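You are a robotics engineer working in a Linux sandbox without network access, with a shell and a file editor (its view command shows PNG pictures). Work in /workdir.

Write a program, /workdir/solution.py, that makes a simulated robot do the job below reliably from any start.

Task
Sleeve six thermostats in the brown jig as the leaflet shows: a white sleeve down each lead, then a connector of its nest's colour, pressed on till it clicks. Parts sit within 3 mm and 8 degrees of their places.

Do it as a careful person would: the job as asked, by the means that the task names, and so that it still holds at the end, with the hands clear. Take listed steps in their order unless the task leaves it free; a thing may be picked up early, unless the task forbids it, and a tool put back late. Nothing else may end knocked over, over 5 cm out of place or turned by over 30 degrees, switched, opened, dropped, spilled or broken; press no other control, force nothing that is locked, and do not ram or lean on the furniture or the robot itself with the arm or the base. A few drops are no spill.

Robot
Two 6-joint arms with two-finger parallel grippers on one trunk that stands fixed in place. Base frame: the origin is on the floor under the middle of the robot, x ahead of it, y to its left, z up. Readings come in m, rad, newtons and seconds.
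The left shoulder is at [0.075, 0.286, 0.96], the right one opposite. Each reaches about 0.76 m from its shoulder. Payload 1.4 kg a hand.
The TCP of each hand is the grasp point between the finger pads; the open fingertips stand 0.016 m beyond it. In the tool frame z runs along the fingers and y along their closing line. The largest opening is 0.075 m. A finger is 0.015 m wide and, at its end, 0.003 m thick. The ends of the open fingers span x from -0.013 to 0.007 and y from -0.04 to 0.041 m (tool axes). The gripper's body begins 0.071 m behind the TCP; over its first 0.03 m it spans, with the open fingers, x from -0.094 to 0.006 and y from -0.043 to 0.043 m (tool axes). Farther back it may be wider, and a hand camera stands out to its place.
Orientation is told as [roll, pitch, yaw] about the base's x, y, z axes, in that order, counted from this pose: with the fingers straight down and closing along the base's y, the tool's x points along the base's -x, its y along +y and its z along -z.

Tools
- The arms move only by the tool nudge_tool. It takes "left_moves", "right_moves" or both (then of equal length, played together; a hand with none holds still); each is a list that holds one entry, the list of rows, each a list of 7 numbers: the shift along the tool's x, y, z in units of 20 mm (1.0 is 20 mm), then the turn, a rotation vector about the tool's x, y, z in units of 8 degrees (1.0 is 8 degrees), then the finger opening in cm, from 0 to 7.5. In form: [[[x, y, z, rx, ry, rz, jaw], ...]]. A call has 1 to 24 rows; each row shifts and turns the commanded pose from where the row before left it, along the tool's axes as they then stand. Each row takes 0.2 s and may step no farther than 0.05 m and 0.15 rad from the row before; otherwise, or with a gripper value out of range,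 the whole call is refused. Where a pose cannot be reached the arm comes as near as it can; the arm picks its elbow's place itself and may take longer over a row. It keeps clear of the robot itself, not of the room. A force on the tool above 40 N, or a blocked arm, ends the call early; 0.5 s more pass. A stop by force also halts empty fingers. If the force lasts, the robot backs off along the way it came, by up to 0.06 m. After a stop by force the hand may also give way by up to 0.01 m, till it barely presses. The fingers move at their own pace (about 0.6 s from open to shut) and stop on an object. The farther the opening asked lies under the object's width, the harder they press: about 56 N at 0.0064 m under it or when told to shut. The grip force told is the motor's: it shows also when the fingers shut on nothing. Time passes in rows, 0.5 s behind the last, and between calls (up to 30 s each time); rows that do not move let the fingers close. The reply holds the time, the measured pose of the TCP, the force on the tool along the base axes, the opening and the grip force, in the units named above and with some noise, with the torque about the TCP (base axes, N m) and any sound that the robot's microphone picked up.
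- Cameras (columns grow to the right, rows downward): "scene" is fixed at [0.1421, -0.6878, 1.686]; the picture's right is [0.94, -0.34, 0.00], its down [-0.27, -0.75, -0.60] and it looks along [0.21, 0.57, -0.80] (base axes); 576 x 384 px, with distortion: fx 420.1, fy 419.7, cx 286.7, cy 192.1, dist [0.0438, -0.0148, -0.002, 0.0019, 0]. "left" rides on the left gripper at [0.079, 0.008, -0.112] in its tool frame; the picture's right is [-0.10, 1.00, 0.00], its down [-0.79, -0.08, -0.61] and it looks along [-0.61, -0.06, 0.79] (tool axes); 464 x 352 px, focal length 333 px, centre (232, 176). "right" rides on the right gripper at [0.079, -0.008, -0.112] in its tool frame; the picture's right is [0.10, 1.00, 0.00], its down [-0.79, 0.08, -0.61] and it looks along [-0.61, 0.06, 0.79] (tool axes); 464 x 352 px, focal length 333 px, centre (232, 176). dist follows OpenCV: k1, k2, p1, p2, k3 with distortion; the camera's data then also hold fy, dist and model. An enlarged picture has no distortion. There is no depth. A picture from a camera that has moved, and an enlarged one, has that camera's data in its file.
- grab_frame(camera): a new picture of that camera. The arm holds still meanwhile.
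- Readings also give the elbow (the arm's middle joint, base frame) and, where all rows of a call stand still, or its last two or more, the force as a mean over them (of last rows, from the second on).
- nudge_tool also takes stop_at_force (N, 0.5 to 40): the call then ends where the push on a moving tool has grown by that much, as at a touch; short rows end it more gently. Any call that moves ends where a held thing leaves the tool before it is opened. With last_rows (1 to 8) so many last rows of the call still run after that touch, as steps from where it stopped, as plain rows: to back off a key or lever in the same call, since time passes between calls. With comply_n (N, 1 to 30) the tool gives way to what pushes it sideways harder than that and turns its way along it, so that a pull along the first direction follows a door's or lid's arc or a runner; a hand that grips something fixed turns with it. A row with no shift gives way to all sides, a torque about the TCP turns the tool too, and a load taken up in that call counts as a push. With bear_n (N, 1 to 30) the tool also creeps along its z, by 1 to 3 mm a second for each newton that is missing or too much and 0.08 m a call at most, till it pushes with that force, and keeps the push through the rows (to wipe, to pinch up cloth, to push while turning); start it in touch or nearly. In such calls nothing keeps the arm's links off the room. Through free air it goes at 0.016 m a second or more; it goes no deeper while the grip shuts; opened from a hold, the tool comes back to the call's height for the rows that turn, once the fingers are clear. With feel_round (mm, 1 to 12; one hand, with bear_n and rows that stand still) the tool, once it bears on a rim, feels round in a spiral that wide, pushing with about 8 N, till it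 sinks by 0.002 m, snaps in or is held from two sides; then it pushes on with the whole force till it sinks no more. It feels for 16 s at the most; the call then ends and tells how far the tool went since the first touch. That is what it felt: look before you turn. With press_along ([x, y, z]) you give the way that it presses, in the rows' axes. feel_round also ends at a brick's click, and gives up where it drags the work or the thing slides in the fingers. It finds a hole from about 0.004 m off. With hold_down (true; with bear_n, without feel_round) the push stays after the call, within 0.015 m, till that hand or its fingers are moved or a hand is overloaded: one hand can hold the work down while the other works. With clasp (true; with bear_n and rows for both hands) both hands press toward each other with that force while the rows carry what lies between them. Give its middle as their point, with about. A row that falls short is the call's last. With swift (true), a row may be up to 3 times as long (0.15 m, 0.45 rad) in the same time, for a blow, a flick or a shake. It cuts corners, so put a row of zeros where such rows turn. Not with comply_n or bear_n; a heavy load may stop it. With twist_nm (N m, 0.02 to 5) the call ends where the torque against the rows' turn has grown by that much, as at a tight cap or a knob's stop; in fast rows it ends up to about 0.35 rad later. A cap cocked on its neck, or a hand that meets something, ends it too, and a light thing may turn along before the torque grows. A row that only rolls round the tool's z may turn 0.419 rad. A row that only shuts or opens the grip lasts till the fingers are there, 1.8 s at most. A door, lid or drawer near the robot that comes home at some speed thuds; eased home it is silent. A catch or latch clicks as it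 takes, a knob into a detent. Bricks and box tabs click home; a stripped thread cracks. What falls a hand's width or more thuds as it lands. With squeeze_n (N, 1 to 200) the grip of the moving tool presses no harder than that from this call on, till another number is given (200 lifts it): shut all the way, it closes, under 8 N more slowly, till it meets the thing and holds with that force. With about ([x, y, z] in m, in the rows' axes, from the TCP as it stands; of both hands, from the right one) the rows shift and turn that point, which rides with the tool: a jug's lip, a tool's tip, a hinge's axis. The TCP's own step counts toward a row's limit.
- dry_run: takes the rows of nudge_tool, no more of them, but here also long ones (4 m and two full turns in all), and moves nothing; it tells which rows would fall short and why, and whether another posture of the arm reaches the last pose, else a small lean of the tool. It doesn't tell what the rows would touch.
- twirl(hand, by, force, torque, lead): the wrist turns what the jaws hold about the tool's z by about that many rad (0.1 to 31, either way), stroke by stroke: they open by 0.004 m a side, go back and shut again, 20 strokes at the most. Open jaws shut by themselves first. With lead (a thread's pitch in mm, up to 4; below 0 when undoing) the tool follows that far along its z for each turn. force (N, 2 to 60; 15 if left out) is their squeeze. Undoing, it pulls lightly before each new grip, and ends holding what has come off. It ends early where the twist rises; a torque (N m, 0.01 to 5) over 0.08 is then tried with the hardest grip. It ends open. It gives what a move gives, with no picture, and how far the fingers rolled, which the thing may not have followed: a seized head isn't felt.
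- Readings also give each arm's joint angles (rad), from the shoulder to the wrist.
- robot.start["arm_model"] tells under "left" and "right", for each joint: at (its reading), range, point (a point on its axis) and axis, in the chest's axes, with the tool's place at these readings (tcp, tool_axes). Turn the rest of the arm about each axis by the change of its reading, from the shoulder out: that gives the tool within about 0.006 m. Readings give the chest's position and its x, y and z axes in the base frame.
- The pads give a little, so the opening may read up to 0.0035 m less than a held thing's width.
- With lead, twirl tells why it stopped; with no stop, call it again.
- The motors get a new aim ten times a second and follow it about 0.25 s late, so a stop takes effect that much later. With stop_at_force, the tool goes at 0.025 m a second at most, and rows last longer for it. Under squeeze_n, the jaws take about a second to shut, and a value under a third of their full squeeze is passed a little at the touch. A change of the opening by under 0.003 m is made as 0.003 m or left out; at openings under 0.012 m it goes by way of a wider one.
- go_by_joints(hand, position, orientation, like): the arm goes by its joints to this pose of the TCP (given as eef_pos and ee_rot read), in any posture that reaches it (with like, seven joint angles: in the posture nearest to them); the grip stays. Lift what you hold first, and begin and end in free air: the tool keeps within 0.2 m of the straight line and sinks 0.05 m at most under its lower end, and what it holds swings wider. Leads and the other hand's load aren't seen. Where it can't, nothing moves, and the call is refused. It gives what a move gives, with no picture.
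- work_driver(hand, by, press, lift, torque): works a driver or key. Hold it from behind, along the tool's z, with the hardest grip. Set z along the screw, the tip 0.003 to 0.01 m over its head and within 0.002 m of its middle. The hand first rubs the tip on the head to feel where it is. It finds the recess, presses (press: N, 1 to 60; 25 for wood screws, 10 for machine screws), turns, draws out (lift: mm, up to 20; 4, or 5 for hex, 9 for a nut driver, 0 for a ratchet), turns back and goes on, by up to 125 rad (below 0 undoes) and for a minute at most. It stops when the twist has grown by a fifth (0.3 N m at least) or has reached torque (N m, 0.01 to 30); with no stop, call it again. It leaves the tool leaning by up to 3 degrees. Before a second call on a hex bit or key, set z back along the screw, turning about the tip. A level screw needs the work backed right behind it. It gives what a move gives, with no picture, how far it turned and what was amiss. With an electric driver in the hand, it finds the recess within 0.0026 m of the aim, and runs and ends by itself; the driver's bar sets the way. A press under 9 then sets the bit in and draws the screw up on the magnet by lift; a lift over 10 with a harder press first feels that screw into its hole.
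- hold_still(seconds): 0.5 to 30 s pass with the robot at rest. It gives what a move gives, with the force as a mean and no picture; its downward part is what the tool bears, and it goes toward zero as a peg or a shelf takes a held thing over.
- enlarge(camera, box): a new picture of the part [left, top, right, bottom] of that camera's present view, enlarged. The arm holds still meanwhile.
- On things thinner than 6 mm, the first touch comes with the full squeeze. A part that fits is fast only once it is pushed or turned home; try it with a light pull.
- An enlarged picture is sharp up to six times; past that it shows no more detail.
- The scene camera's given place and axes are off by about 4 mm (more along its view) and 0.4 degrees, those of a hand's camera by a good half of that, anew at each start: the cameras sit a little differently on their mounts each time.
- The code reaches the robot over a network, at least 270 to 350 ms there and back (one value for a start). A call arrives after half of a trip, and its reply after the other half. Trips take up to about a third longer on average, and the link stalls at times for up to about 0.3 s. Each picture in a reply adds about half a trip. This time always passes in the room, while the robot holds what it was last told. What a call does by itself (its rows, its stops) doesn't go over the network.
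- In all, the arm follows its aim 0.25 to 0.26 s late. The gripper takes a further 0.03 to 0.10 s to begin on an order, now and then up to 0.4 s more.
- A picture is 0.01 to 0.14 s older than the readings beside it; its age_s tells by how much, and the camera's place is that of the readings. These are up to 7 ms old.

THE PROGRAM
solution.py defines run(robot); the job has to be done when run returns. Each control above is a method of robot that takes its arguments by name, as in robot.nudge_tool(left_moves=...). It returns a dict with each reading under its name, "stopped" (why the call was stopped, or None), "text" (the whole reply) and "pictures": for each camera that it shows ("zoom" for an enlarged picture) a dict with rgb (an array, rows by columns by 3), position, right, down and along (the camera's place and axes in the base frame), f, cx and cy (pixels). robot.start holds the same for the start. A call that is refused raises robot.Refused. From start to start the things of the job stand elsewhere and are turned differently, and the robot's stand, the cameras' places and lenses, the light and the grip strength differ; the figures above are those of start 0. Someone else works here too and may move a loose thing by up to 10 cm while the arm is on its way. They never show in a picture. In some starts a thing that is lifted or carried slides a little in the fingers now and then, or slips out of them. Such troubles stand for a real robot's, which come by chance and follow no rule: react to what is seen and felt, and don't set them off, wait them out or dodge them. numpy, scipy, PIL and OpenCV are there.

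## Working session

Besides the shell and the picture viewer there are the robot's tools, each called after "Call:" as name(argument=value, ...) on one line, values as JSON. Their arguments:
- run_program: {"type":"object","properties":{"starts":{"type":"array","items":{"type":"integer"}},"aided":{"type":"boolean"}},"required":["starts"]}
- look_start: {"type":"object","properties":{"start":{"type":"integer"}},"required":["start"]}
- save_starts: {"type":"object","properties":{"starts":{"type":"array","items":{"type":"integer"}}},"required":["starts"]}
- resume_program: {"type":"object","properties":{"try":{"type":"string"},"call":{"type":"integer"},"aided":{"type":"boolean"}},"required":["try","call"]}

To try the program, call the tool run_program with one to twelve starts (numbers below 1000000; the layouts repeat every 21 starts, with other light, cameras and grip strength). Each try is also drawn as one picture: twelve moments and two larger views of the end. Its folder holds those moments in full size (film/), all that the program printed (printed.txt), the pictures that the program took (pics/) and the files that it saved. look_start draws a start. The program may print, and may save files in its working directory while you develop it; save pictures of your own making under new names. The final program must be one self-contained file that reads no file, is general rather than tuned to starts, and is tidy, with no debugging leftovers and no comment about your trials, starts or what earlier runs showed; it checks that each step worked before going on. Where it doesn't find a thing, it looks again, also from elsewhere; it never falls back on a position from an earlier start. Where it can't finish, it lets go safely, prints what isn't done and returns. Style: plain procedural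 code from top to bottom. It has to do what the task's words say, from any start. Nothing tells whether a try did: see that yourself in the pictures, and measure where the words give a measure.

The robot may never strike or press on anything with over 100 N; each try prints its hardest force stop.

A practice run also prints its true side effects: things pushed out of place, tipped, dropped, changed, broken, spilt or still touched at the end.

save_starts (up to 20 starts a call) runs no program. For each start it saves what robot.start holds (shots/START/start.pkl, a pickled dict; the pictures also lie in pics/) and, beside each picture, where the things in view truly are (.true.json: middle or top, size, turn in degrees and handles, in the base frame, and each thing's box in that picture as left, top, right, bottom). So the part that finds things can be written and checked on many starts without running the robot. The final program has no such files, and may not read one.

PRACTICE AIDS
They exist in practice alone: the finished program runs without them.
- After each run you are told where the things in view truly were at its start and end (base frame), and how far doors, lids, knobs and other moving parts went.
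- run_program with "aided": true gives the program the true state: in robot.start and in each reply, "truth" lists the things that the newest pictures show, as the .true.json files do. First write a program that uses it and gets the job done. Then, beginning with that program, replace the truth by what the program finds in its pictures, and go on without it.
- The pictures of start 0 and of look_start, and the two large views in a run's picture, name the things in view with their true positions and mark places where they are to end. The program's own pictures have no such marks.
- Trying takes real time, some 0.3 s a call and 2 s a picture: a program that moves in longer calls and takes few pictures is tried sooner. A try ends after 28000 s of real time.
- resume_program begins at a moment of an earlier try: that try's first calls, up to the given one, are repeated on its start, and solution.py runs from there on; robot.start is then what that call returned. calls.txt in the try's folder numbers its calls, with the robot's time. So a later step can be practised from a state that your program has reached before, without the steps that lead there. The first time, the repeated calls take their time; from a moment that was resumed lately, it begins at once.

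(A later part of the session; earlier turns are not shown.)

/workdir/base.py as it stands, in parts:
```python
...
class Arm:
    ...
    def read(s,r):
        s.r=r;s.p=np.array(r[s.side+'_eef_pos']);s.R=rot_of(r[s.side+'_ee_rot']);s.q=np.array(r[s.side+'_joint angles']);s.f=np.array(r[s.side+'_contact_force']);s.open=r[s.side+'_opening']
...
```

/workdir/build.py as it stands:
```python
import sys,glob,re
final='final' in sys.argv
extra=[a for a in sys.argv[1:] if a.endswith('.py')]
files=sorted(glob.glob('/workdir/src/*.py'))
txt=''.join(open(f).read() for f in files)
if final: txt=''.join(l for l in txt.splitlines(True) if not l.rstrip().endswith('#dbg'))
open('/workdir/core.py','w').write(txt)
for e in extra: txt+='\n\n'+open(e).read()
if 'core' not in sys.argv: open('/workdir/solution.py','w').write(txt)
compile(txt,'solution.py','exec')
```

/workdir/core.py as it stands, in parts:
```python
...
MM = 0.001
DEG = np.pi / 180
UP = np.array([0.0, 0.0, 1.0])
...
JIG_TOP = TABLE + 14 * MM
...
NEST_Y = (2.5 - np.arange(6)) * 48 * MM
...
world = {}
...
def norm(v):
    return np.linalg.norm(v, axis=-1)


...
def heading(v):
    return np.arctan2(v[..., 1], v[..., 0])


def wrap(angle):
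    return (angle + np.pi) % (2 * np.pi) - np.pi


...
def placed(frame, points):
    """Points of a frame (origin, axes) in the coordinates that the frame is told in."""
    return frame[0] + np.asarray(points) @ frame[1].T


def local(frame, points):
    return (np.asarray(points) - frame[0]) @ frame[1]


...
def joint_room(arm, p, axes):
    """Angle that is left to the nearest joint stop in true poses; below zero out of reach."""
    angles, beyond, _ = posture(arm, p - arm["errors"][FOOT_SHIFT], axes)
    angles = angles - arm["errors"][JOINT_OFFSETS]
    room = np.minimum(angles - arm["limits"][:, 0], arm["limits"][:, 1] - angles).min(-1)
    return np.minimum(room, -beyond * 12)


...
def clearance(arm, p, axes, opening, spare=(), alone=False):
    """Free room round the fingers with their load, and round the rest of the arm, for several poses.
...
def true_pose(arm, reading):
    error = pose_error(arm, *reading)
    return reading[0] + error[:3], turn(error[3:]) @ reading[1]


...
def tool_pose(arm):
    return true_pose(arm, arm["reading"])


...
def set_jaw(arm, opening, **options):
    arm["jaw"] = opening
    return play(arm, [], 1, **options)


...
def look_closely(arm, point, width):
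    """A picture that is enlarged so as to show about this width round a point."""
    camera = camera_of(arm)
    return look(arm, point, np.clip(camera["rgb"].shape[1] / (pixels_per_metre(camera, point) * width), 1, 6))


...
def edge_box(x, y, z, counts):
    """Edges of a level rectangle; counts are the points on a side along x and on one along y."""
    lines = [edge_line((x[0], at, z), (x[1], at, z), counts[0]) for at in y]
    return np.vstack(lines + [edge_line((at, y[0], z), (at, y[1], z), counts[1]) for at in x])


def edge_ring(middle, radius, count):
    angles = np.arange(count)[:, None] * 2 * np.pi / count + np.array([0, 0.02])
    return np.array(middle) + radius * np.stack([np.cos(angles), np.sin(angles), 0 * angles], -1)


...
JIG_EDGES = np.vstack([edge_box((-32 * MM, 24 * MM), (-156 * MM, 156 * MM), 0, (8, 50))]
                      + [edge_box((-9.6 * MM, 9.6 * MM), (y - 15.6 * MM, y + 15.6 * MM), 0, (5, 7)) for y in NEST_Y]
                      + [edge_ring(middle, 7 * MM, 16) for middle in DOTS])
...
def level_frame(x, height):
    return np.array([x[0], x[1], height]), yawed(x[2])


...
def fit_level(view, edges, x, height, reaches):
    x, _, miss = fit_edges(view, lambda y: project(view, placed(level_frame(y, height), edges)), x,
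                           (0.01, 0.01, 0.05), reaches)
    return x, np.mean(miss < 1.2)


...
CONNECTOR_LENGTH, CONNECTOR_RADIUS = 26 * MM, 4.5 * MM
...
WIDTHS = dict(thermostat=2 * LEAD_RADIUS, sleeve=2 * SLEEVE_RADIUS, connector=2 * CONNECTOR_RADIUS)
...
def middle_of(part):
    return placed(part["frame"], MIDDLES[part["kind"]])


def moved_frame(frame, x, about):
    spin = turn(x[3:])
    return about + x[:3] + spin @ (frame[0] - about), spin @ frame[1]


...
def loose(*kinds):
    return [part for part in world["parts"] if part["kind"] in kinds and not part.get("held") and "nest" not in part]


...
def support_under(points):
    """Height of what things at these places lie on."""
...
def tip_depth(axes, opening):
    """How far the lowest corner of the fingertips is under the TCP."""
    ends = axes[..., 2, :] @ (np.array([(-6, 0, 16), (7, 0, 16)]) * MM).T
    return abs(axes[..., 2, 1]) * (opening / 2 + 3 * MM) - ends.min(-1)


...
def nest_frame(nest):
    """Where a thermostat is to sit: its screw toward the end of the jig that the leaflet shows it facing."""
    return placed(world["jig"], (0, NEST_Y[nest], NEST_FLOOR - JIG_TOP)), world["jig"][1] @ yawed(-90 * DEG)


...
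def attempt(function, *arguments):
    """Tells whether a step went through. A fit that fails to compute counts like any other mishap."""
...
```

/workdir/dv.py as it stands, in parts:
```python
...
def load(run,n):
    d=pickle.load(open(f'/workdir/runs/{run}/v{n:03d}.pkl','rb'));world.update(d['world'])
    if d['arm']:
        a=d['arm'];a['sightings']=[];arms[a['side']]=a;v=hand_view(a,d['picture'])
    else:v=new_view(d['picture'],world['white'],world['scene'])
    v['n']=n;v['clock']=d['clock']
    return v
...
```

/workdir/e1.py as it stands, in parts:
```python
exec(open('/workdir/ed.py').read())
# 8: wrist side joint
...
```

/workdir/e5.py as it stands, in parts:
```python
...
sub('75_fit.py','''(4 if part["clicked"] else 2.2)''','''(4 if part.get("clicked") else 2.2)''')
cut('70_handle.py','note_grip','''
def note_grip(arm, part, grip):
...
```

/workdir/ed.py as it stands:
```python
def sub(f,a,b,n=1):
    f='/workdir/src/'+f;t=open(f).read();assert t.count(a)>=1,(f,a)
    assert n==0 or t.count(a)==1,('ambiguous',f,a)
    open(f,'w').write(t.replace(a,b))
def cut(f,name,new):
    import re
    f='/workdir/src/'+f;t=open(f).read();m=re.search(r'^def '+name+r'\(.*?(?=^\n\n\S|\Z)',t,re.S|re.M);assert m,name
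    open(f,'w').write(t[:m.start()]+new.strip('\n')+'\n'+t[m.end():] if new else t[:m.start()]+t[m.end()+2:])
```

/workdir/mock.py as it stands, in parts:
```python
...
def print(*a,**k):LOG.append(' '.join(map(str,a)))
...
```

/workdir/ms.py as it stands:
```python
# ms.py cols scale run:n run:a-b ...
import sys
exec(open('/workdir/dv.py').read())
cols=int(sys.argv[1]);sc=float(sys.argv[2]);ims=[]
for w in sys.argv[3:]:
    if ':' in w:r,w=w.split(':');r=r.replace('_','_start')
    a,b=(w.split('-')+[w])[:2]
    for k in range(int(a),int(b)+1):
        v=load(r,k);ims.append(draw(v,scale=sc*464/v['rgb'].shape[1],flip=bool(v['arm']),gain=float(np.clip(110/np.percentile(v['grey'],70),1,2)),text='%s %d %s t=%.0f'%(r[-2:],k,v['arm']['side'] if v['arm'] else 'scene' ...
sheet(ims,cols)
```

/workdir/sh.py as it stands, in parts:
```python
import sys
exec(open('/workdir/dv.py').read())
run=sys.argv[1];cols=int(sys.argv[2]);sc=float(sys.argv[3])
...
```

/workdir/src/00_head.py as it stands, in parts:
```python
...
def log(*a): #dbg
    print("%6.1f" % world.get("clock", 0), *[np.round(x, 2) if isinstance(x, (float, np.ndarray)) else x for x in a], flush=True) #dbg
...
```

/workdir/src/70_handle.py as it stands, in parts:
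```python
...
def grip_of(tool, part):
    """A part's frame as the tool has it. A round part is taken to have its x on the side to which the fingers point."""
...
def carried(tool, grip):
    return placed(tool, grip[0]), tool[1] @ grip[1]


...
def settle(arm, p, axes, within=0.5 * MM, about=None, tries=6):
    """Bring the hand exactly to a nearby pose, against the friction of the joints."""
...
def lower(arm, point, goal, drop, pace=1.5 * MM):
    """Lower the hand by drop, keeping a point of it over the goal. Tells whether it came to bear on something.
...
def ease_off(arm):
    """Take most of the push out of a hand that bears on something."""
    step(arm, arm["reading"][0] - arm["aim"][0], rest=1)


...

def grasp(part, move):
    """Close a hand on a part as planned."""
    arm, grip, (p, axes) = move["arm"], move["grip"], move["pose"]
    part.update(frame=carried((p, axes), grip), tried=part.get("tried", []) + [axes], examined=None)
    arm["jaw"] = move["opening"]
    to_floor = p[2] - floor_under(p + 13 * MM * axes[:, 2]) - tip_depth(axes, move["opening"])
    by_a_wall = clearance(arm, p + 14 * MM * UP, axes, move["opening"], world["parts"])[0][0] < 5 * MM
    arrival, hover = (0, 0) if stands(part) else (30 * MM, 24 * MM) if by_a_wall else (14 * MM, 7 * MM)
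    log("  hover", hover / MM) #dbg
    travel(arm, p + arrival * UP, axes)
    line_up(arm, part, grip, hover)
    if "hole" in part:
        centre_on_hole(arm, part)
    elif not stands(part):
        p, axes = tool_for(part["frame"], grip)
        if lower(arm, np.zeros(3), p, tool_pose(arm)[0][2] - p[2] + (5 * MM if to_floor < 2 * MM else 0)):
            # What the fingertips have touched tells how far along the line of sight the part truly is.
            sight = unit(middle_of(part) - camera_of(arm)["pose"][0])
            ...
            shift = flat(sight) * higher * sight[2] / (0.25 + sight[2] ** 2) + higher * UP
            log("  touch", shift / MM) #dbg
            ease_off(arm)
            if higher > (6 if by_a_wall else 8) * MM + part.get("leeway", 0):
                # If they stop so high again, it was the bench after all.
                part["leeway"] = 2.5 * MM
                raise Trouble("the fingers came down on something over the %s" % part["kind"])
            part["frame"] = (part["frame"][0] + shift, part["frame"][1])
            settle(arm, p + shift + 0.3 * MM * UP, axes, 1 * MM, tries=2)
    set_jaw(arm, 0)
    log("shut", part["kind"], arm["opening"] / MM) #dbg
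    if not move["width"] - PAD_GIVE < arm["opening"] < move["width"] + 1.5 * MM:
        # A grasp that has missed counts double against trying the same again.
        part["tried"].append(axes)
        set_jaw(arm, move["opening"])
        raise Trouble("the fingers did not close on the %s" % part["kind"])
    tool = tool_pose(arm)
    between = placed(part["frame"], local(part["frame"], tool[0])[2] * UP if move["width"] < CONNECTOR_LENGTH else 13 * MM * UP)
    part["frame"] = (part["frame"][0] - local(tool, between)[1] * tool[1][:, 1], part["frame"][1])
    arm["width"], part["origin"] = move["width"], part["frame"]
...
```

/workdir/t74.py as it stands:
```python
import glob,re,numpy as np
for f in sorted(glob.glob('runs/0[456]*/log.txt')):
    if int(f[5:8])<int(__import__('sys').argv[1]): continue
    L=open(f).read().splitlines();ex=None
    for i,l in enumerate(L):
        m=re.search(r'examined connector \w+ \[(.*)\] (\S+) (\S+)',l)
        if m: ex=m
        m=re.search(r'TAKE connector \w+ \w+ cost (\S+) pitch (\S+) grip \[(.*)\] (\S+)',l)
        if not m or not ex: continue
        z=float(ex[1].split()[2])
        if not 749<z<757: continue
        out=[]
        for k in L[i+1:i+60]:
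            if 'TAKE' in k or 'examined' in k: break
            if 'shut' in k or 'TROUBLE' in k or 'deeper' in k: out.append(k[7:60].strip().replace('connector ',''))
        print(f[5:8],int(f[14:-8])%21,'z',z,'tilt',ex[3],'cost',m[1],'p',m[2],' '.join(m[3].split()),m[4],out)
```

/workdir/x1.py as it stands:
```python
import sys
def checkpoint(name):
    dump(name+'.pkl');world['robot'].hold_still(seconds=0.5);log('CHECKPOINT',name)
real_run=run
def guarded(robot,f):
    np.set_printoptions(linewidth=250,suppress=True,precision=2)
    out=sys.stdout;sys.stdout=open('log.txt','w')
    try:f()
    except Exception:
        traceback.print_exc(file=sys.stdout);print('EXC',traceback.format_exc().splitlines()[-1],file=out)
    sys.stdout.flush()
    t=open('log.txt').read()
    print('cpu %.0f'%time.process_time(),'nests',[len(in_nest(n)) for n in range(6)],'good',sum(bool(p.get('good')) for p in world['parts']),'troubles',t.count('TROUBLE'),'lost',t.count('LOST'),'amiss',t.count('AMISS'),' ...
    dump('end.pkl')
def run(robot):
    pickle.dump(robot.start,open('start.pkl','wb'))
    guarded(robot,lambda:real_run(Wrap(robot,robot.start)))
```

```bash
cd /workdir && rm -rf src_bak14 && cp -r src src_bak14 && python3 - <<'E'
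exec(open('/workdir/ed.py').read())
sub('70_handle.py','''def grasp(part, move):
''','''def way_to_mid_nest(part):
    """For a connector that lies sunk in a nest, the shift and the turn that lay it along the nest's middle; else None."""
    spot = local(world["jig"], placed(part["frame"], 15 * MM * UP))
    if part["kind"] != "connector" or abs(spot[0]) > 10 * MM or abs(spot[1] - NEST_Y).min() > 16 * MM or spot[2] > 0.8 * MM:
        return None
    across, along, _ = part["frame"][1][:, 2] @ world["jig"][1]
    return np.r_[-spot[0] * world["jig"][1][:, 0], np.arcsin(across) * np.sign(along) * UP] if abs(along) > 0.7 else None


def reach_into_nest(arm, part, way):
    """Nudge a sunk connector to where the fingers fit into the nest beside it: from the rim they would squeeze it out."""
    set_jaw(arm, WIDTHS["connector"] + 1.5 * MM)
    tool = tool_pose(arm)
    p, axes = moved_frame(tool, way, placed(part["frame"], 15 * MM * UP))
    if joint_room(arm, p, axes) < 0.03 or np.min(clearance(arm, p + 10 * MM * UP, axes, arm["jaw"], [part])) < 2 * MM:
        p, axes = tool[0] + way[:3], tool[1]
        log("  deeper, no turn") #dbg
    settle(arm, p, axes)
    part["frame"] = carried(tool_pose(arm), grip_of(tool, part))
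    z = tool_pose(arm)[0][2]; look_closely(arm, middle_of(part), 0.06) #dbg
    lower(arm, np.zeros(3), p, 4 * MM)
    log("  deeper", world.get("shots"), norm(way[:3]) / MM, way[5] / DEG, (z - tool_pose(arm)[0][2]) / MM, arm["force"][2]); look_closely(arm, middle_of(part), 0.06) #dbg


def grasp(part, move):
''')
sub('70_handle.py','''    log("  hover", hover / MM) #dbg
''','''    to_mid_nest = way_to_mid_nest(part) if move["width"] < CONNECTOR_LENGTH else None
    log("  hover", hover / MM) #dbg
''')
sub('70_handle.py','''            settle(arm, p + shift + 0.3 * MM * UP, axes, 1 * MM, tries=2)
''','''            settle(arm, p + shift + 0.3 * MM * UP, axes, 1 * MM, tries=2)
    if to_mid_nest is not None:
        reach_into_nest(arm, part, to_mid_nest)
''')
E
cat > x2.py <<'E'
def do_job():
    for _ in range(5):
        on=[p for p in loose('connector') if support_under(middle_of(p))==JIG_TOP]
        if not on: break
        attempt(move_aside,on[0]);attempt(empty_the_hands)
def report(): pass
E
python3 build.py x0.py x1.py x2.py; grep -n "def grasp(" -A42 src/70_handle.py | tail -22
```

```text
212-            log("  touch", shift / MM) #dbg
213-            ease_off(arm)
214-            if higher > (6 if by_a_wall else 8) * MM + part.get("leeway", 0):
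215-                # If they stop so high again, it was the bench after all.
216-                part["leeway"] = 2.5 * MM
217-                raise Trouble("the fingers came down on something over the %s" % part["kind"])
218-            part["frame"] = (part["frame"][0] + shift, part["frame"][1])
219-            settle(arm, p + shift + 0.3 * MM * UP, axes, 1 * MM, tries=2)
220-    if to_mid_nest is not None:
221-        reach_into_nest(arm, part, to_mid_nest)
222-    set_jaw(arm, 0)
223-    log("shut", part["kind"], arm["opening"] / MM) #dbg
224-    if not move["width"] - PAD_GIVE < arm["opening"] < move["width"] + 1.5 * MM:
225-        # A grasp that has missed counts double against trying the same again.
226-        part["tried"].append(axes)
227-        set_jaw(arm, move["opening"])
228-        raise Trouble("the fingers did not close on the %s" % part["kind"])
229-    tool = tool_pose(arm)
230-    between = placed(part["frame"], local(part["frame"], tool[0])[2] * UP if move["width"] < CONNECTOR_LENGTH else 13 * MM * UP)
231-    part["frame"] = (part["frame"][0] - local(tool, between)[1] * tool[1][:, 1], part["frame"][1])
232-    arm["width"], part["origin"] = move["width"], part["frame"]
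233-    note_grip(arm, part, grip_of(tool, part))
```

Call:
run_program(starts=[16819,12619,12605,16805,12612,16812])

```text
start 16819: the program ran to its end; ended at 238 s after 136 calls; force stops 0; side effects: none; picture: runs/061_start16819/film.png
truly, at the start (base frame, m): stiff-lead thermostat middle [0.434, 0.179, 0.787], turned -177.0 degrees; short sleeve middle [0.537, -0.213, 0.777], turned -90.0 degrees; stiff-lead thermostat middle [0.367, 0.225, 0.787], turned -89.0 degrees; short sleeve middle [0.537, -0.255, 0.777], turned -90.0 degrees; stiff-lead thermostat middle [0.358, -0.046, 0.787], turned -176.0 degrees; short sleeve middle [0.537, -0.297, 0.777], turned -90.0 degrees; stiff-lead thermostat middle [0.372, 0.031, 0.787], turned -82.0 degrees; short sleeve middle [0.581, -0.213, 0.777], turned -90.0 degrees; stiff-lead thermostat middle [0.417, 0.073, 0.787], turned -93.0 degrees; short sleeve middle [0.581, -0.255, 0.777], turned -90.0 degrees; stiff-lead thermostat middle [0.662, 0.288, 0.787], turned 33.0 degrees; short sleeve middle [0.581, -0.297, 0.777], turned -90.0 degrees; red connector middle [0.547, -0.167, 0.745], turned 144.0 degrees; blue connector middle [0.572, 0.054, 0.745], turned 117.0 degrees; yellow connector middle [0.558, -0.389, 0.745], turned 140.0 degrees; blue connector middle [0.483, -0.073, 0.753], turned 1.0 degrees
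truly, at the end (base frame, m): stiff-lead thermostat middle [0.434, 0.179, 0.787], turned -177.0 degrees; short sleeve middle [0.537, -0.213, 0.777], turned -90.0 degrees; stiff-lead thermostat middle [0.367, 0.225, 0.787], turned -89.0 degrees; short sleeve middle [0.537, -0.255, 0.777], turned -90.0 degrees; stiff-lead thermostat middle [0.358, -0.046, 0.787], turned -176.0 degrees; short sleeve middle [0.537, -0.297, 0.777], turned -90.0 degrees; stiff-lead thermostat middle [0.372, 0.031, 0.787], turned -82.0 degrees; short sleeve middle [0.581, -0.213, 0.777], turned -90.0 degrees; stiff-lead thermostat middle [0.417, 0.073, 0.787], turned -93.0 degrees; short sleeve middle [0.581, -0.255, 0.777], turned -90.0 degrees; stiff-lead thermostat middle [0.662, 0.288, 0.787], turned 33.0 degrees; short sleeve middle [0.581, -0.297, 0.777], turned -90.0 degrees; red connector middle [0.547, -0.167, 0.745], turned 144.0 degrees; blue connector middle [0.572, 0.054, 0.745], turned 117.0 degrees; yellow connector middle [0.558, -0.389, 0.745], turned 140.0 degrees; blue connector middle [0.268, -0.069, 0.744], turned -31.0 degrees
cpu 14 nests [0, 0, 0, 0, 0, 0] good 0 troubles 0 lost 0 amiss 0 clock 238 aside 2

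start 12619: the program ran to its end; ended at 226 s after 129 calls; force stops 0; side effects: none; picture: runs/061_start12619/film.png
truly, at the start (base frame, m): stiff-lead thermostat middle [0.434, 0.179, 0.787], turned -177.0 degrees; short sleeve middle [0.537, -0.213, 0.777], turned -90.0 degrees; stiff-lead thermostat middle [0.367, 0.225, 0.787], turned -89.0 degrees; short sleeve middle [0.537, -0.255, 0.777], turned -90.0 degrees; stiff-lead thermostat middle [0.358, -0.046, 0.787], turned -176.0 degrees; short sleeve middle [0.537, -0.297, 0.777], turned -90.0 degrees; stiff-lead thermostat middle [0.372, 0.031, 0.787], turned -82.0 degrees; short sleeve middle [0.581, -0.213, 0.777], turned -90.0 degrees; stiff-lead thermostat middle [0.417, 0.073, 0.787], turned -93.0 degrees; short sleeve middle [0.581, -0.255, 0.777], turned -90.0 degrees; stiff-lead thermostat middle [0.663, 0.287, 0.787], turned 33.0 degrees; short sleeve middle [0.581, -0.297, 0.777], turned -90.0 degrees; red connector middle [0.547, -0.168, 0.745], turned 144.0 degrees; blue connector middle [0.573, 0.054, 0.745], turned 117.0 degrees; yellow connector middle [0.558, -0.39, 0.745], turned 139.0 degrees; blue connector middle [0.483, -0.073, 0.753], turned 1.0 degrees
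truly, at the end (base frame, m): stiff-lead thermostat middle [0.434, 0.179, 0.787], turned -177.0 degrees; short sleeve middle [0.537, -0.213, 0.777], turned -90.0 degrees; stiff-lead thermostat middle [0.367, 0.225, 0.787], turned -89.0 degrees; short sleeve middle [0.537, -0.255, 0.777], turned -90.0 degrees; stiff-lead thermostat middle [0.358, -0.046, 0.787], turned -176.0 degrees; short sleeve middle [0.537, -0.297, 0.777], turned -90.0 degrees; stiff-lead thermostat middle [0.372, 0.031, 0.787], turned -82.0 degrees; short sleeve middle [0.581, -0.213, 0.777], turned -90.0 degrees; stiff-lead thermostat middle [0.417, 0.073, 0.787], turned -93.0 degrees; short sleeve middle [0.581, -0.255, 0.777], turned -90.0 degrees; stiff-lead thermostat middle [0.663, 0.287, 0.787], turned 33.0 degrees; short sleeve middle [0.581, -0.297, 0.777], turned -90.0 degrees; red connector middle [0.547, -0.168, 0.745], turned 144.0 degrees; blue connector middle [0.573, 0.054, 0.745], turned 117.0 degrees; yellow connector middle [0.558, -0.39, 0.745], turned 139.0 degrees; blue connector middle [0.267, -0.069, 0.744], turned -23.0 degrees
cpu 14 nests [0, 0, 0, 0, 0, 0] good 0 troubles 0 lost 0 amiss 0 clock 226 aside 2

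start 12605: the program ran to its end; ended at 251 s after 148 calls; force stops 0; side effects: none; picture: runs/061_start12605/film.png
truly, at the start (base frame, m): stiff-lead thermostat middle [0.478, 0.196, 0.787], turned 160.0 degrees; short sleeve middle [0.537, -0.313, 0.777], turned -90.0 degrees; stiff-lead thermostat middle [0.632, 0.037, 0.787], turned 178.0 degrees; short sleeve middle [0.537, -0.355, 0.777], turned -90.0 degrees; stiff-lead thermostat middle [0.585, 0.182, 0.787], turned 124.0 degrees; short sleeve middle [0.537, -0.397, 0.777], turned -90.0 degrees; stiff-lead thermostat middle [0.432, -0.044, 0.787], turned -168.0 degrees; short sleeve middle [0.581, -0.313, 0.777], turned -90.0 degrees; stiff-lead thermostat middle [0.692, 0.234, 0.787], turned -1.0 degrees; short sleeve middle [0.581, -0.355, 0.777], turned -90.0 degrees; stiff-lead thermostat middle [0.402, 0.019, 0.787], turned -120.0 degrees; short sleeve middle [0.581, -0.397, 0.777], turned -90.0 degrees; red connector middle [0.486, -0.074, 0.753], turned -153.0 degrees; blue connector middle [0.369, -0.328, 0.745], turned 162.0 degrees; yellow connector middle [0.508, -0.117, 0.759], turned 48.0 degrees; blue connector middle [0.503, -0.274, 0.745], turned 178.0 degrees
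truly, at the end (base frame, m): stiff-lead thermostat middle [0.478, 0.196, 0.787], turned 160.0 degrees; short sleeve middle [0.537, -0.313, 0.777], turned -90.0 degrees; stiff-lead thermostat middle [0.632, 0.037, 0.787], turned 178.0 degrees; short sleeve middle [0.537, -0.355, 0.777], turned -90.0 degrees; stiff-lead thermostat middle [0.585, 0.182, 0.787], turned 124.0 degrees; short sleeve middle [0.537, -0.397, 0.777], turned -90.0 degrees; stiff-lead thermostat middle [0.432, -0.044, 0.787], turned -168.0 degrees; short sleeve middle [0.581, -0.313, 0.777], turned -90.0 degrees; stiff-lead thermostat middle [0.692, 0.234, 0.787], turned -1.0 degrees; short sleeve middle [0.581, -0.355, 0.777], turned -90.0 degrees; stiff-lead thermostat middle [0.402, 0.019, 0.787], turned -120.0 degrees; short sleeve middle [0.581, -0.397, 0.777], turned -90.0 degrees; red connector middle [0.37, -0.123, 0.744], turned 0.0 degrees; blue connector middle [0.369, -0.328, 0.745], turned 162.0 degrees; yellow connector middle [0.334, -0.035, 0.744], turned -2.0 degrees; blue connector middle [0.503, -0.274, 0.745], turned 178.0 degrees
cpu 16 nests [0, 0, 0, 0, 0, 0] good 0 troubles 1 lost 0 amiss 0 clock 251 aside 2

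start 16805: the program ran to its end; ended at 250 s after 146 calls; force stops 0; side effects: none; picture: runs/061_start16805/film.png
truly, at the start (base frame, m): stiff-lead thermostat middle [0.478, 0.196, 0.787], turned 160.0 degrees; stiff-lead thermostat middle [0.632, 0.037, 0.787], turned 178.0 degrees; short sleeve middle [0.537, -0.355, 0.777], turned -90.0 degrees; stiff-lead thermostat middle [0.585, 0.182, 0.787], turned 124.0 degrees; short sleeve middle [0.537, -0.397, 0.777], turned -90.0 degrees; stiff-lead thermostat middle [0.432, -0.044, 0.787], turned -168.0 degrees; short sleeve middle [0.581, -0.313, 0.777], turned -90.0 degrees; stiff-lead thermostat middle [0.692, 0.234, 0.787], turned -1.0 degrees; short sleeve middle [0.581, -0.355, 0.777], turned -90.0 degrees; stiff-lead thermostat middle [0.402, 0.019, 0.787], turned -120.0 degrees; short sleeve middle [0.581, -0.397, 0.777], turned -90.0 degrees; red connector middle [0.486, -0.074, 0.753], turned -153.0 degrees; blue connector middle [0.369, -0.328, 0.745], turned 162.0 degrees; yellow connector middle [0.508, -0.117, 0.759], turned 48.0 degrees; blue connector middle [0.503, -0.274, 0.745], turned 178.0 degrees; red connector middle [0.373, -0.223, 0.745], turned -81.0 degrees
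truly, at the end (base frame, m): stiff-lead thermostat middle [0.478, 0.196, 0.787], turned 160.0 degrees; short sleeve middle [0.537, -0.313, 0.777], turned -90.0 degrees; stiff-lead thermostat middle [0.632, 0.037, 0.787], turned 178.0 degrees; short sleeve middle [0.537, -0.355, 0.777], turned -90.0 degrees; stiff-lead thermostat middle [0.585, 0.182, 0.787], turned 124.0 degrees; short sleeve middle [0.537, -0.397, 0.777], turned -90.0 degrees; stiff-lead thermostat middle [0.432, -0.044, 0.787], turned -168.0 degrees; short sleeve middle [0.581, -0.313, 0.777], turned -90.0 degrees; stiff-lead thermostat middle [0.692, 0.234, 0.787], turned -1.0 degrees; short sleeve middle [0.581, -0.355, 0.777], turned -90.0 degrees; stiff-lead thermostat middle [0.402, 0.019, 0.787], turned -120.0 degrees; short sleeve middle [0.581, -0.397, 0.777], turned -90.0 degrees; red connector middle [0.371, -0.124, 0.744], turned 7.0 degrees; blue connector middle [0.369, -0.328, 0.745], turned 162.0 degrees; yellow connector middle [0.335, -0.036, 0.744], turned 1.0 degrees; blue connector middle [0.503, -0.274, 0.745], turned 178.0 degrees
cpu 15 nests [0, 0, 0, 0, 0, 0] good 0 troubles 0 lost 0 amiss 0 clock 250 aside 2

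start 12612: the program ran to its end; ended at 232 s after 128 calls; force stops 0; side effects: none; picture: runs/061_start12612/film.png
truly, at the start (base frame, m): stiff-lead thermostat middle [0.307, 0.108, 0.787], turned -115.0 degrees; short sleeve middle [0.537, -0.163, 0.777], turned -90.0 degrees; stiff-lead thermostat middle [0.408, 0.174, 0.787], turned 16.0 degrees; stiff-lead thermostat middle [0.571, 0.04, 0.787], turned 90.0 degrees; stiff-lead thermostat middle [0.637, 0.113, 0.787], turned 116.0 degrees; stiff-lead thermostat middle [0.654, 0.402, 0.787], turned -85.0 degrees; red connector middle [0.58, -0.13, 0.745], turned -127.0 degrees; blue connector middle [0.468, -0.074, 0.758], turned -25.0 degrees; yellow connector middle [0.582, -0.304, 0.745], turned -152.0 degrees; blue connector middle [0.582, -0.051, 0.745], turned 49.0 degrees; red connector middle [0.46, 0.04, 0.759], turned 154.0 degrees; yellow connector middle [0.38, 0.05, 0.745], turned -92.0 degrees; ceramic spacer middle [0.455, 0.516, 0.767], turned -90.0 degrees; red stop ring middle [0.503, 0.516, 0.766], turned -90.0 degrees; ceramic spacer middle [0.455, 0.56, 0.767], turned -90.0 degrees; adjusting spindle middle [0.551, 0.516, 0.768], turned -90.0 degrees
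truly, at the end (base frame, m): stiff-lead thermostat middle [0.307, 0.108, 0.787], turned -115.0 degrees; stiff-lead thermostat middle [0.408, 0.174, 0.787], turned 16.0 degrees; stiff-lead thermostat middle [0.571, 0.04, 0.787], turned 90.0 degrees; stiff-lead thermostat middle [0.637, 0.113, 0.787], turned 116.0 degrees; stiff-lead thermostat middle [0.654, 0.402, 0.787], turned -85.0 degrees; stiff-lead thermostat middle [0.532, 0.327, 0.787], turned 8.0 degrees; red connector middle [0.58, -0.13, 0.745], turned -127.0 degrees; blue connector middle [0.37, -0.11, 0.744], turned 2.0 degrees; yellow connector middle [0.582, -0.304, 0.745], turned -152.0 degrees; blue connector middle [0.582, -0.051, 0.745], turned 49.0 degrees; red connector middle [0.368, -0.018, 0.744], turned -171.0 degrees; yellow connector middle [0.38, 0.05, 0.745], turned -92.0 degrees; ceramic spacer middle [0.455, 0.516, 0.767], turned -90.0 degrees; ceramic spacer middle [0.455, 0.56, 0.767], turned -90.0 degrees; ceramic spacer middle [0.455, 0.604, 0.767], turned -90.0 degrees; red stop ring middle [0.503, 0.516, 0.766], turned -90.0 degrees
cpu 13 nests [0, 0, 0, 0, 0, 0] good 0 troubles 0 lost 0 amiss 0 clock 232 aside 2

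start 16812: the program ran to its end; ended at 240 s after 128 calls; force stops 0; side effects: none; picture: runs/061_start16812/film.png
truly, at the start (base frame, m): stiff-lead thermostat middle [0.307, 0.108, 0.787], turned -115.0 degrees; short sleeve middle [0.537, -0.163, 0.777], turned -90.0 degrees; stiff-lead thermostat middle [0.408, 0.174, 0.787], turned 16.0 degrees; short sleeve middle [0.537, -0.205, 0.777], turned -90.0 degrees; stiff-lead thermostat middle [0.571, 0.04, 0.787], turned 90.0 degrees; short sleeve middle [0.537, -0.247, 0.777], turned -90.0 degrees; stiff-lead thermostat middle [0.637, 0.113, 0.787], turned 116.0 degrees; short sleeve middle [0.581, -0.163, 0.777], turned -90.0 degrees; stiff-lead thermostat middle [0.654, 0.402, 0.787], turned -85.0 degrees; short sleeve middle [0.581, -0.205, 0.777], turned -90.0 degrees; stiff-lead thermostat middle [0.532, 0.327, 0.787], turned 8.0 degrees; short sleeve middle [0.581, -0.247, 0.777], turned -90.0 degrees; red connector middle [0.58, -0.13, 0.745], turned -127.0 degrees; blue connector middle [0.468, -0.074, 0.758], turned -25.0 degrees; yellow connector middle [0.582, -0.304, 0.745], turned -152.0 degrees; blue connector middle [0.582, -0.051, 0.745], turned 49.0 degrees
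truly, at the end (base frame, m): stiff-lead thermostat middle [0.307, 0.108, 0.787], turned -115.0 degrees; short sleeve middle [0.537, -0.163, 0.777], turned -90.0 degrees; stiff-lead thermostat middle [0.408, 0.174, 0.787], turned 16.0 degrees; short sleeve middle [0.537, -0.205, 0.777], turned -90.0 degrees; stiff-lead thermostat middle [0.571, 0.04, 0.787], turned 90.0 degrees; short sleeve middle [0.537, -0.247, 0.777], turned -90.0 degrees; stiff-lead thermostat middle [0.637, 0.113, 0.787], turned 116.0 degrees; short sleeve middle [0.581, -0.163, 0.777], turned -90.0 degrees; stiff-lead thermostat middle [0.654, 0.402, 0.787], turned -85.0 degrees; short sleeve middle [0.581, -0.205, 0.777], turned -90.0 degrees; stiff-lead thermostat middle [0.532, 0.327, 0.787], turned 8.0 degrees; short sleeve middle [0.581, -0.247, 0.777], turned -90.0 degrees; red connector middle [0.58, -0.13, 0.745], turned -127.0 degrees; blue connector middle [0.368, -0.109, 0.744], turned 2.0 degrees; yellow connector middle [0.582, -0.304, 0.745], turned -152.0 degrees; blue connector middle [0.582, -0.051, 0.745], turned 49.0 degrees
cpu 13 nests [0, 0, 0, 0, 0, 0] good 0 troubles 0 lost 0 amiss 0 clock 240 aside 2
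```

```bash
cd /workdir && python3 t74.py 61
```

```text
061 5 z 753.79 tilt -0.1 cost 3.0 p -0.0 17.18 -0.02 13.75 20.0 ['deeper 29 1.95 -30.62 1.07 9.0', 'shut 8.0']
061 19 z 754.24 tilt -0.0 cost 2.79 p -0.0 -16.27 0. 15.47 20.0 ['deeper 33 2.28 -1.29 1.9 7.2', 'shut 8.0']
061 5 z 753.7 tilt 0.04 cost 2.73 p -0.0 16.59 -0. 16.1 20.0 ['deeper 29 1.87 -27.17 1.21 10.7', 'shut 7.5']
061 19 z 754.04 tilt -0.04 cost 2.97 p -0.0 -16.68 0. 14.79 20.0 ['deeper 33 2.1 -0.65 2.09 8.5', 'shut 7.8']
```

```bash
cd /workdir && for s in 12605 16805 16819; do echo == $s; grep -B9 -A3 "deeper" runs/061_start$s/log.txt | cut -c1-110; done; grep -B3 TROUBLE runs/061_start12605/log.txt | cut -c1-130; python3 ms.py 4 0.9 061_12605:29-30 061_16805:29-30 061_12619:33-34 061_16819:33-34; grep -n "def sheet" -A5 dv.py | grep save
```

```text
== 12605
 114.3    lower [ 0.26 -0.24 -0.34] 0.65 [-3.8 -2.4  1.4]
 115.5    lower [ 0.38 -0.2  -0.94] 1.55 [-3.3 -1.7  4.2]
 116.8    lower [ 0.22 -0.25 -1.34] 2.65 [-5.6 -2.4  4.9]
 118.0    lower [ 0.27 -0.28 -1.65] 3.85 [-1.1 -0.2  6.7]
 118.0   touch [ 0.16 -0.23 -0.65]
 130.0    lower [-1.07 -0.7  -0.44] 1.8 [-5.2 -3.9  3.2]
 131.3    lower [-1.08 -0.7  -0.86] 2.9 [-5.  -2.8  5.4]
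 132.5    lower [-1.12 -0.56 -0.96] 4.3 [-6.4 -3.8  7.4]
 133.7    lower [-1.12 -0.59 -1.29] 5.5 [-4.4 -3.1  9. ]
 133.7   deeper 29 1.95 -30.62 1.07 9.0
 135.6 shut connector 8.0
 138.0   held 31 [-1.03  2.9  -1.74] 0.96
 138.0 ASIDE connector [ 365.21 -137.52  747.5 ]
== 16805
 116.2    lower [-0.14  0.46 -1.84] 0.62 [-2.5 -0.4  5. ]
 117.5    lower [-0.26  0.41 -2.04] 1.92 [-0.7 -1.2  6.5]
 118.7    lower [-0.34  0.39 -2.24] 3.22 [0.4 0.2 7.8]
 119.9    lower [-0.62  0.79 -2.56] 4.42 [-4.8 -2.2  9. ]
 119.9   touch [ 0.38 -0.56 -1.56]
 134.6    lower [-0.4  -1.02 -0.32] 0.68 [4.5 0.7 2.9]
 135.8    lower [-0.4  -0.71 -0.72] 1.78 [-3.7 -2.2  4.6]
 137.1    lower [-0.4  -0.41 -0.72] 3.28 [-4.3 -2.4  7. ]
 138.3    lower [-0.3  -0.31 -1.22] 4.28 [-4.8 -4.2 10.7]
 138.3   deeper 29 1.87 -27.17 1.21 10.7
 140.1 shut connector 7.5
 142.5   held 31 [ 1.57  1.47 -0.91] 0.91
 142.5 ASIDE connector [ 373.16 -134.7   747.5 ]
== 16819
 179.4    lower [ 0.15 -1.06 -0.96] 2.76 [-5.7 -3.6  2.5]
 180.8    lower [ 0.11 -1.09 -1.26] 3.96 [-0.1  0.3  4.9]
 182.0    lower [ 0.19 -1.03 -1.47] 5.26 [-5.5 -2.9  5.9]
 182.0   touch [-0.03  0.21 -0.47]
 196.6    lower [0.51 0.37 0.39] 2.13 [-5.1 -4.1  0. ]
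 197.9    lower [ 1.14  0.86 -0.72] 2.53 [-0.8 -0.1  3.3]
 199.2    lower [ 1.19  0.69 -0.82] 3.93 [5.5 5.2 4. ]
 200.6    lower [ 0.96  0.49 -1.62] 4.63 [-4.7 -2.3  5.6]
 201.8    lower [ 1.24 -0.11 -1.7 ] 6.03 [4.4 3.2 8.5]
 201.8   deeper 33 2.1 -0.65 2.09 8.5
 203.6 shut connector 7.8
 206.1   held 35 [ 1.08 -1.9  -1.26] 0.96
 206.1 ASIDE connector [256.76 -86.36 747.5 ]
 231.6    lower [-0.29  0.12 -1.52] 2.91 [ 0.4 -0.1  2.9]
 232.8    lower [-0.44  0.01 -2.01] 4.41 [1.2 0.6 9.3]
 245.2 gone connector blue [ 499.87 -257.69  758.5 ]
 245.2 TROUBLE: a connector is no longer where it was
25-    W.save(out)
```

View /workdir/pics/a.png

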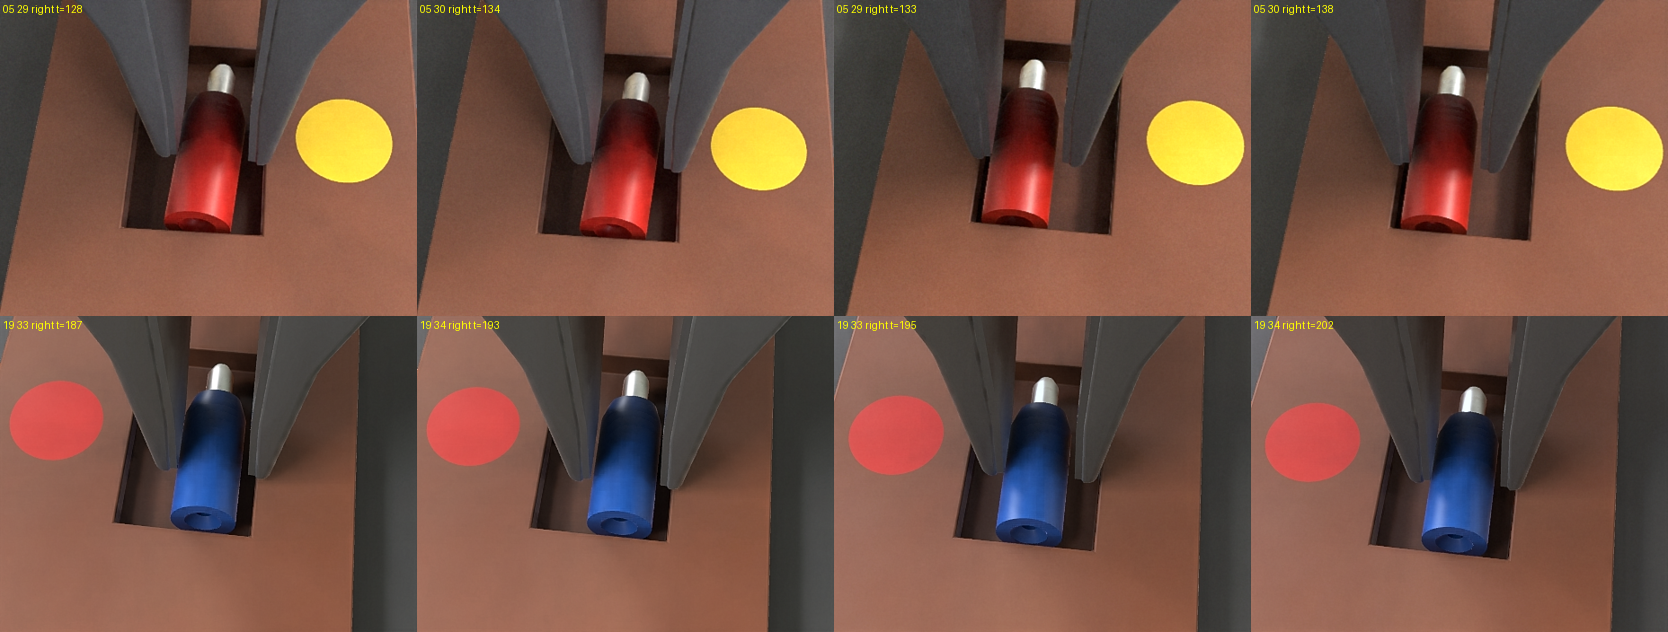

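```bash
cd /workdir && sed -n 1,16p src/50_bench.py; grep -n "def fit_level" -A14 src/*.py | cut -d- -f3- ; grep -n "def fit_edges" -A48 src/40_see.py | cut -d- -f2-; grep -n "def look_closely" -A12 src/*.py | cut -d- -f3-; grep -n "^def " src/40_see.py | cut -c1-110
```

```text
# ---------------------------------------------------------------- the jig, the holder and the leaflet

# The jig's frame lies in its top, amid the nests; y runs along the row, the coloured dots lie at -x.
DOTS = np.array([(-21 * MM, y, 0) for y in NEST_Y])
JIG_EDGES = np.vstack([edge_box((-32 * MM, 24 * MM), (-156 * MM, 156 * MM), 0, (8, 50))]
                      + [edge_box((-9.6 * MM, 9.6 * MM), (y - 15.6 * MM, y + 15.6 * MM), 0, (5, 7)) for y in NEST_Y]
                      + [edge_ring(middle, 7 * MM, 16) for middle in DOTS])
HOLDER_EDGES = np.vstack([edge_box((-84 * MM, 84 * MM), (-62 * MM, 62 * MM), 0, (24, 18))]
                         + [edge_ring(middle, 5.3 * MM, 12) for middle in HOLDER_HOLES])
LEAFLET_SIZE, LEAFLET_LEAN = (0.421, 0.304), 29.5 * DEG


def grid(xs, ys, z=0.0):
    return np.stack(np.broadcast_arrays(np.asarray(xs)[:, None], np.asarray(ys)[None], z), -1)
src/50_bench.py:62:def fit_level(view, edges, x, height, reaches):
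    x, _, miss = fit_edges(view, lambda y: project(view, placed(level_frame(y, height), edges)), x,
                           (0.01, 0.01, 0.05), reaches)
    return x, np.mean(miss < 1.2)


def note_dots(view):
    """Add what a picture shows of the jig's dots to what is known of their colours. Seen from close by, a colour that goes
    on beyond a dot's rim may be that of a connector on it, and counts for little."""
    def shares_at(radius):
        spots = project(view, placed(world["jig"], DOTS[:, None] + edge_ring((0, 0, 0), radius, 24)[:, 0]))
        return np.array([sample(view[name] * view["free"], spots).mean(1) for name in COLOURS]).T

    spills = ramp(shares_at(9.5 * MM), 0.04, 0.12) if view["arm"] else 0
    world["dots"] += shares_at(5 * MM) * (1 - 0.9 * spills)
131:def fit_edges(view, outline, x, spread, reaches, image=None):
    """Fit the numbers x so that the outline comes to lie on edges of the picture.

    outline(x) gives pixels (n, 2, 2): points and their neighbours along the edge. spread is how far x
    may be off, reaches how far (pixels) an edge is sought in each round. Returns x, its information
    matrix, and for each point how far it lies from its edge (inf with no edge, nan if out of sight).
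    """
    image = cv2.GaussianBlur(view["rgb"] if image is None else image, (0, 0), 0.7)
    image = image.reshape(image.shape[:2] + (-1,))
    first, prior = np.array(x, float), np.diag(1 / np.square(spread))
    x = first.copy()
    for reach in reaches:
        pixels = outline(x)
        along = unit(pixels[:, 1] - pixels[:, 0])
        normal = np.stack([-along[:, 1], along[:, 0]], 1)
        offsets = np.arange(-reach - 1, reach + 1.01, 0.25)
        line = pixels[:, :1] + normal[:, None] * offsets[:, None]
        profile = np.mean([sample(image, line + t * along[:, None]) for t in (-1, 0, 1)], 0).reshape(len(line), len(offsets), -1)
        slope = norm(profile[:, 8:] - profile[:, :-8]) * (1 - 0.3 * (offsets[4:-4] / reach) ** 2)
        best = slope.argmax(1)
        found, strength = offsets[4:-4][best], slope.max(1)
        seen = (sample(view["free"], pixels[:, 0] + normal * found[:, None]) > 0.99) & in_picture(view, pixels[:, 0], 4)
        usable = seen * ramp(strength, 5, 20) * (best > 0) * (best < slope.shape[1] - 1)
        slopes = jacobian(lambda y: dot(outline(y)[:, 0], normal), x)[1]
        change = np.zeros(len(x))
        for width in np.geomspace(reach, max(reach / 4, 0.5), 6):
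            weights = usable / (1 + ((found - slopes @ change) / width) ** 2) ** 2 / (1 + width) ** 2
            information = (slopes.T * weights) @ slopes
            change = np.linalg.solve(information + prior, slopes.T @ (weights * found) + prior @ (first - x))
        x = x + change
    miss = np.where(usable > 0.2, abs(found - slopes @ change), np.inf)
    return x, information, np.where(seen, miss, np.nan)


def edge_line(a, b, count):
    points = np.array(a) + np.linspace(0.1, 0.9, count)[:, None] * (np.array(b) - np.array(a))
    return np.stack([points, points + 0.1 * MM * unit(np.array(b) - np.array(a))], 1)


def edge_box(x, y, z, counts):
    """Edges of a level rectangle; counts are the points on a side along x and on one along y."""
    lines = [edge_line((x[0], at, z), (x[1], at, z), counts[0]) for at in y]
    return np.vstack(lines + [edge_line((at, y[0], z), (at, y[1], z), counts[1]) for at in x])


def edge_ring(middle, radius, count):
    angles = np.arange(count)[:, None] * 2 * np.pi / count + np.array([0, 0.02])
    return np.array(middle) + radius * np.stack([np.cos(angles), np.sin(angles), 0 * angles], -1)
src/40_see.py:114:def look_closely(arm, point, width):
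    """A picture that is enlarged so as to show about this width round a point."""
    camera = camera_of(arm)
    return look(arm, point, np.clip(camera["rgb"].shape[1] / (pixels_per_metre(camera, point) * width), 1, 6))
def keep(view, picture): #dbg
    world["shots"] = view["n"] = world.get("shots", 0) + 1 #dbg
    arm = view["arm"] #dbg
    pickle.dump(dict(picture=picture, pose=view["pose"], reading=view.get("reading"), clock=world.get("clock"), arm=arm and {k: v for k, v in arm.items() if k != "sightings"}, world={k: v for k, v in world.items() if k != "robot"}), open("v%03d.pkl" % view["n"], "wb")) #dbg


def white_balance(rgb):
    """Gains that make the bench grey; it fills most of a picture of the work."""
    pixels = rgb.reshape(-1, 3).astype(float) + 8
5:def project(view, points):
10:def rays(view, pixels):
15:def on_level(view, pixels, height):
20:def pixels_per_metre(view, point):
24:def in_picture(view, pixels, margin=2):
29:def sample(image, pixels, outside=0.0):
38:def ramp(x, low, high):
42:def new_view(picture, white, pose=None):
57:def camera_pose(arm, tool):
61:def tool_of(arm, camera, shift):
66:def finger_outlines(opening):
74:def blank_out(weights, view, points, nearest=0.02):
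80:def hand_view(arm, picture):
91:def camera_of(arm):
98:def look(arm, point=None, zoom=1.0):
114:def look_closely(arm, point, width):
118:def keep(view, picture): #dbg
124:def white_balance(rgb):
131:def fit_edges(view, outline, x, spread, reaches, image=None):
165:def edge_line(a, b, count):
170:def edge_box(x, y, z, counts):
176:def edge_ring(middle, radius, count):
```

```bash
cd /workdir && python3 build.py core && grep -n "def level_frame" -A3 src/*.py | cut -d- -f3-; cat > t75.py <<'E'
exec(open('/workdir/dv.py').read())
E1=np.vstack([edge_box((-9.6*MM,9.6*MM),(-15.6*MM,15.6*MM),0,(10,14)),edge_ring((-21*MM,0,0),7*MM,24)])
for r,ks in (('061_start12605',(29,30)),('061_start16805',(29,30)),('061_start12619',(33,34)),('061_start16819',(33,34))):
    for k in ks:
        v=load(r,k);a=v['arm']
        tool=true_pose(a,v['reading']);tip=placed(tool,16*MM*UP)
        y=NEST_Y[abs(local(world['jig'],tip)[1]-NEST_Y).argmin()]
        o=placed(world['jig'],(0,y,0));out=[]
        for E,oo in ((E1,o),(JIG_EDGES-(0,y,0),o)):
            x,q=fit_level(v,E,np.r_[oo[:2],heading(world['jig'][1][:,0])],tip[2]-(0.8*MM if k%2 else 0),(24,12,6,3))
            l=local(level_frame(x,tip[2]),tip)/MM
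            out+=['%.1f %.1f q%.2f dyaw %.1f'%(l[0],l[1],q,(x[2]-heading(world['jig'][1][:,0]))/DEG)]
        print(r[-5:],k,out,'believed',np.round(local(world['jig'],tip)/MM,1))
E
python3 t75.py
```

```text
src/50_bench.py:19:def level_frame(x, height):
    return np.array([x[0], x[1], height]), yawed(x[2])


12605 29 ['-2.5 -1.1 q0.50 dyaw 0.8', '-2.7 -0.8 q0.08 dyaw 0.0'] believed [-3.  23.  -0.4]
12605 30 ['-2.5 -1.4 q0.57 dyaw 0.7', '-2.5 -1.3 q0.10 dyaw 0.3'] believed [-3.3 23.8 -1.8]
16805 29 ['3.0 0.1 q0.58 dyaw 0.9', '2.8 0.4 q0.06 dyaw 0.1'] believed [ 2.5 23.6 -1. ]
16805 30 ['2.9 -0.3 q0.56 dyaw 1.0', '2.9 -0.2 q0.10 dyaw 0.6'] believed [ 2.4 24.4 -2.9]
12619 33 ['3.6 -1.0 q0.58 dyaw -0.7', '3.5 -1.1 q0.10 dyaw -0.5'] believed [  2.2 -73.5   0.3]
12619 34 ['3.1 -1.5 q0.58 dyaw -0.8', '3.1 -1.6 q0.10 dyaw -0.6'] believed [  1.8 -74.   -1.4]
16819 33 ['1.2 0.4 q0.57 dyaw -0.8', '1.1 0.2 q0.09 dyaw -0.3'] believed [  0.8 -71.3   0.7]
16819 34 ['2.6 1.2 q0.56 dyaw -0.9', '2.5 1.1 q0.10 dyaw -0.5'] believed [  2.3 -71.7  -1.2]
```

```bash
cd /workdir && python3 - <<'E'
exec(open('/workdir/ed.py').read())
cut('70_handle.py','way_to_mid_nest','''def sunk_in(part):
    """The nest in which a connector lies so deep that its widest line is under the rim; else None."""
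    x, y, z = local(world["jig"], placed(part["frame"], 15 * MM * UP))
    nest = abs(y - NEST_Y).argmin()
    sunk = part["kind"] == "connector" and abs(x) < 10 * MM and abs(y - NEST_Y[nest]) < 16 * MM and z < 0.8 * MM
    return nest if sunk else None
''')
cut('70_handle.py','reach_into_nest','''def reach_into_nest(arm, part, nest):
    """Nudge a sunk connector to its nest's middle, where the fingers fit in beside it: from the rim they would squeeze it out."""
    set_jaw(arm, WIDTHS["connector"] + 1 * MM)
    first = tool_pose(arm)
    top = first[0][2] - tip_depth(first[1], arm["jaw"]) - 0.8 * MM
    expected = np.r_[nest_frame(nest)[0][:2], heading(world["jig"][1][:, 0])]
    for _ in range(4):
        tool = tool_pose(arm)
        tips = placed(tool, 16 * MM * UP)
        view = look_closely(arm, tips, 0.06)
        rim = level_frame(fit_level(view, JIG_EDGES - (0, NEST_Y[nest], 0), expected, top, (24, 12, 6, 3))[0], top)
        shift = (first[0][2] - tool[0][2] + 0.3 * MM) * UP - local(rim, tips)[0] * rim[1][:, 0]
        askew = wrap(2 * (heading(rim[1][:, 0]) - heading(tool[1][:, 1]))) / 2
        p, axes = moved_frame(tool, np.r_[shift, askew * UP], tips)
        if joint_room(arm, p, axes) < 0.03 or np.min(clearance(arm, p + 10 * MM * UP, axes, arm["jaw"], [part])) < 2 * MM:
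            log("  deeper, no room") #dbg
            break
        settle(arm, p, axes)
        on_the_rim = lower(arm, np.zeros(3), p, 4.5 * MM) and first[0][2] - tool_pose(arm)[0][2] < 3 * MM
        log("  deeper", view["n"], local(rim, tips)[0] / MM, askew / DEG, (first[0][2] - tool_pose(arm)[0][2]) / MM, arm["force"][2]) #dbg
        ease_off(arm)
        if not on_the_rim:
            break
    look_closely(arm, tips, 0.06) #dbg
    part["frame"] = carried(tool_pose(arm), grip_of(first, part))
''')
sub('70_handle.py','''    to_mid_nest = way_to_mid_nest(part) if''','''    nest = sunk_in(part) if''')
sub('70_handle.py','''    if to_mid_nest is not None:
        reach_into_nest(arm, part, to_mid_nest)
''','''    if nest is not None:
        reach_into_nest(arm, part, nest)
''')
E
python3 build.py x0.py x1.py x2.py; grep -n "^def wrap" -A2 src/*.py
```

```text
src/10_geom.py:37:def wrap(angle):
src/10_geom.py-38-    return (angle + np.pi) % (2 * np.pi) - np.pi
src/10_geom.py-39-
```

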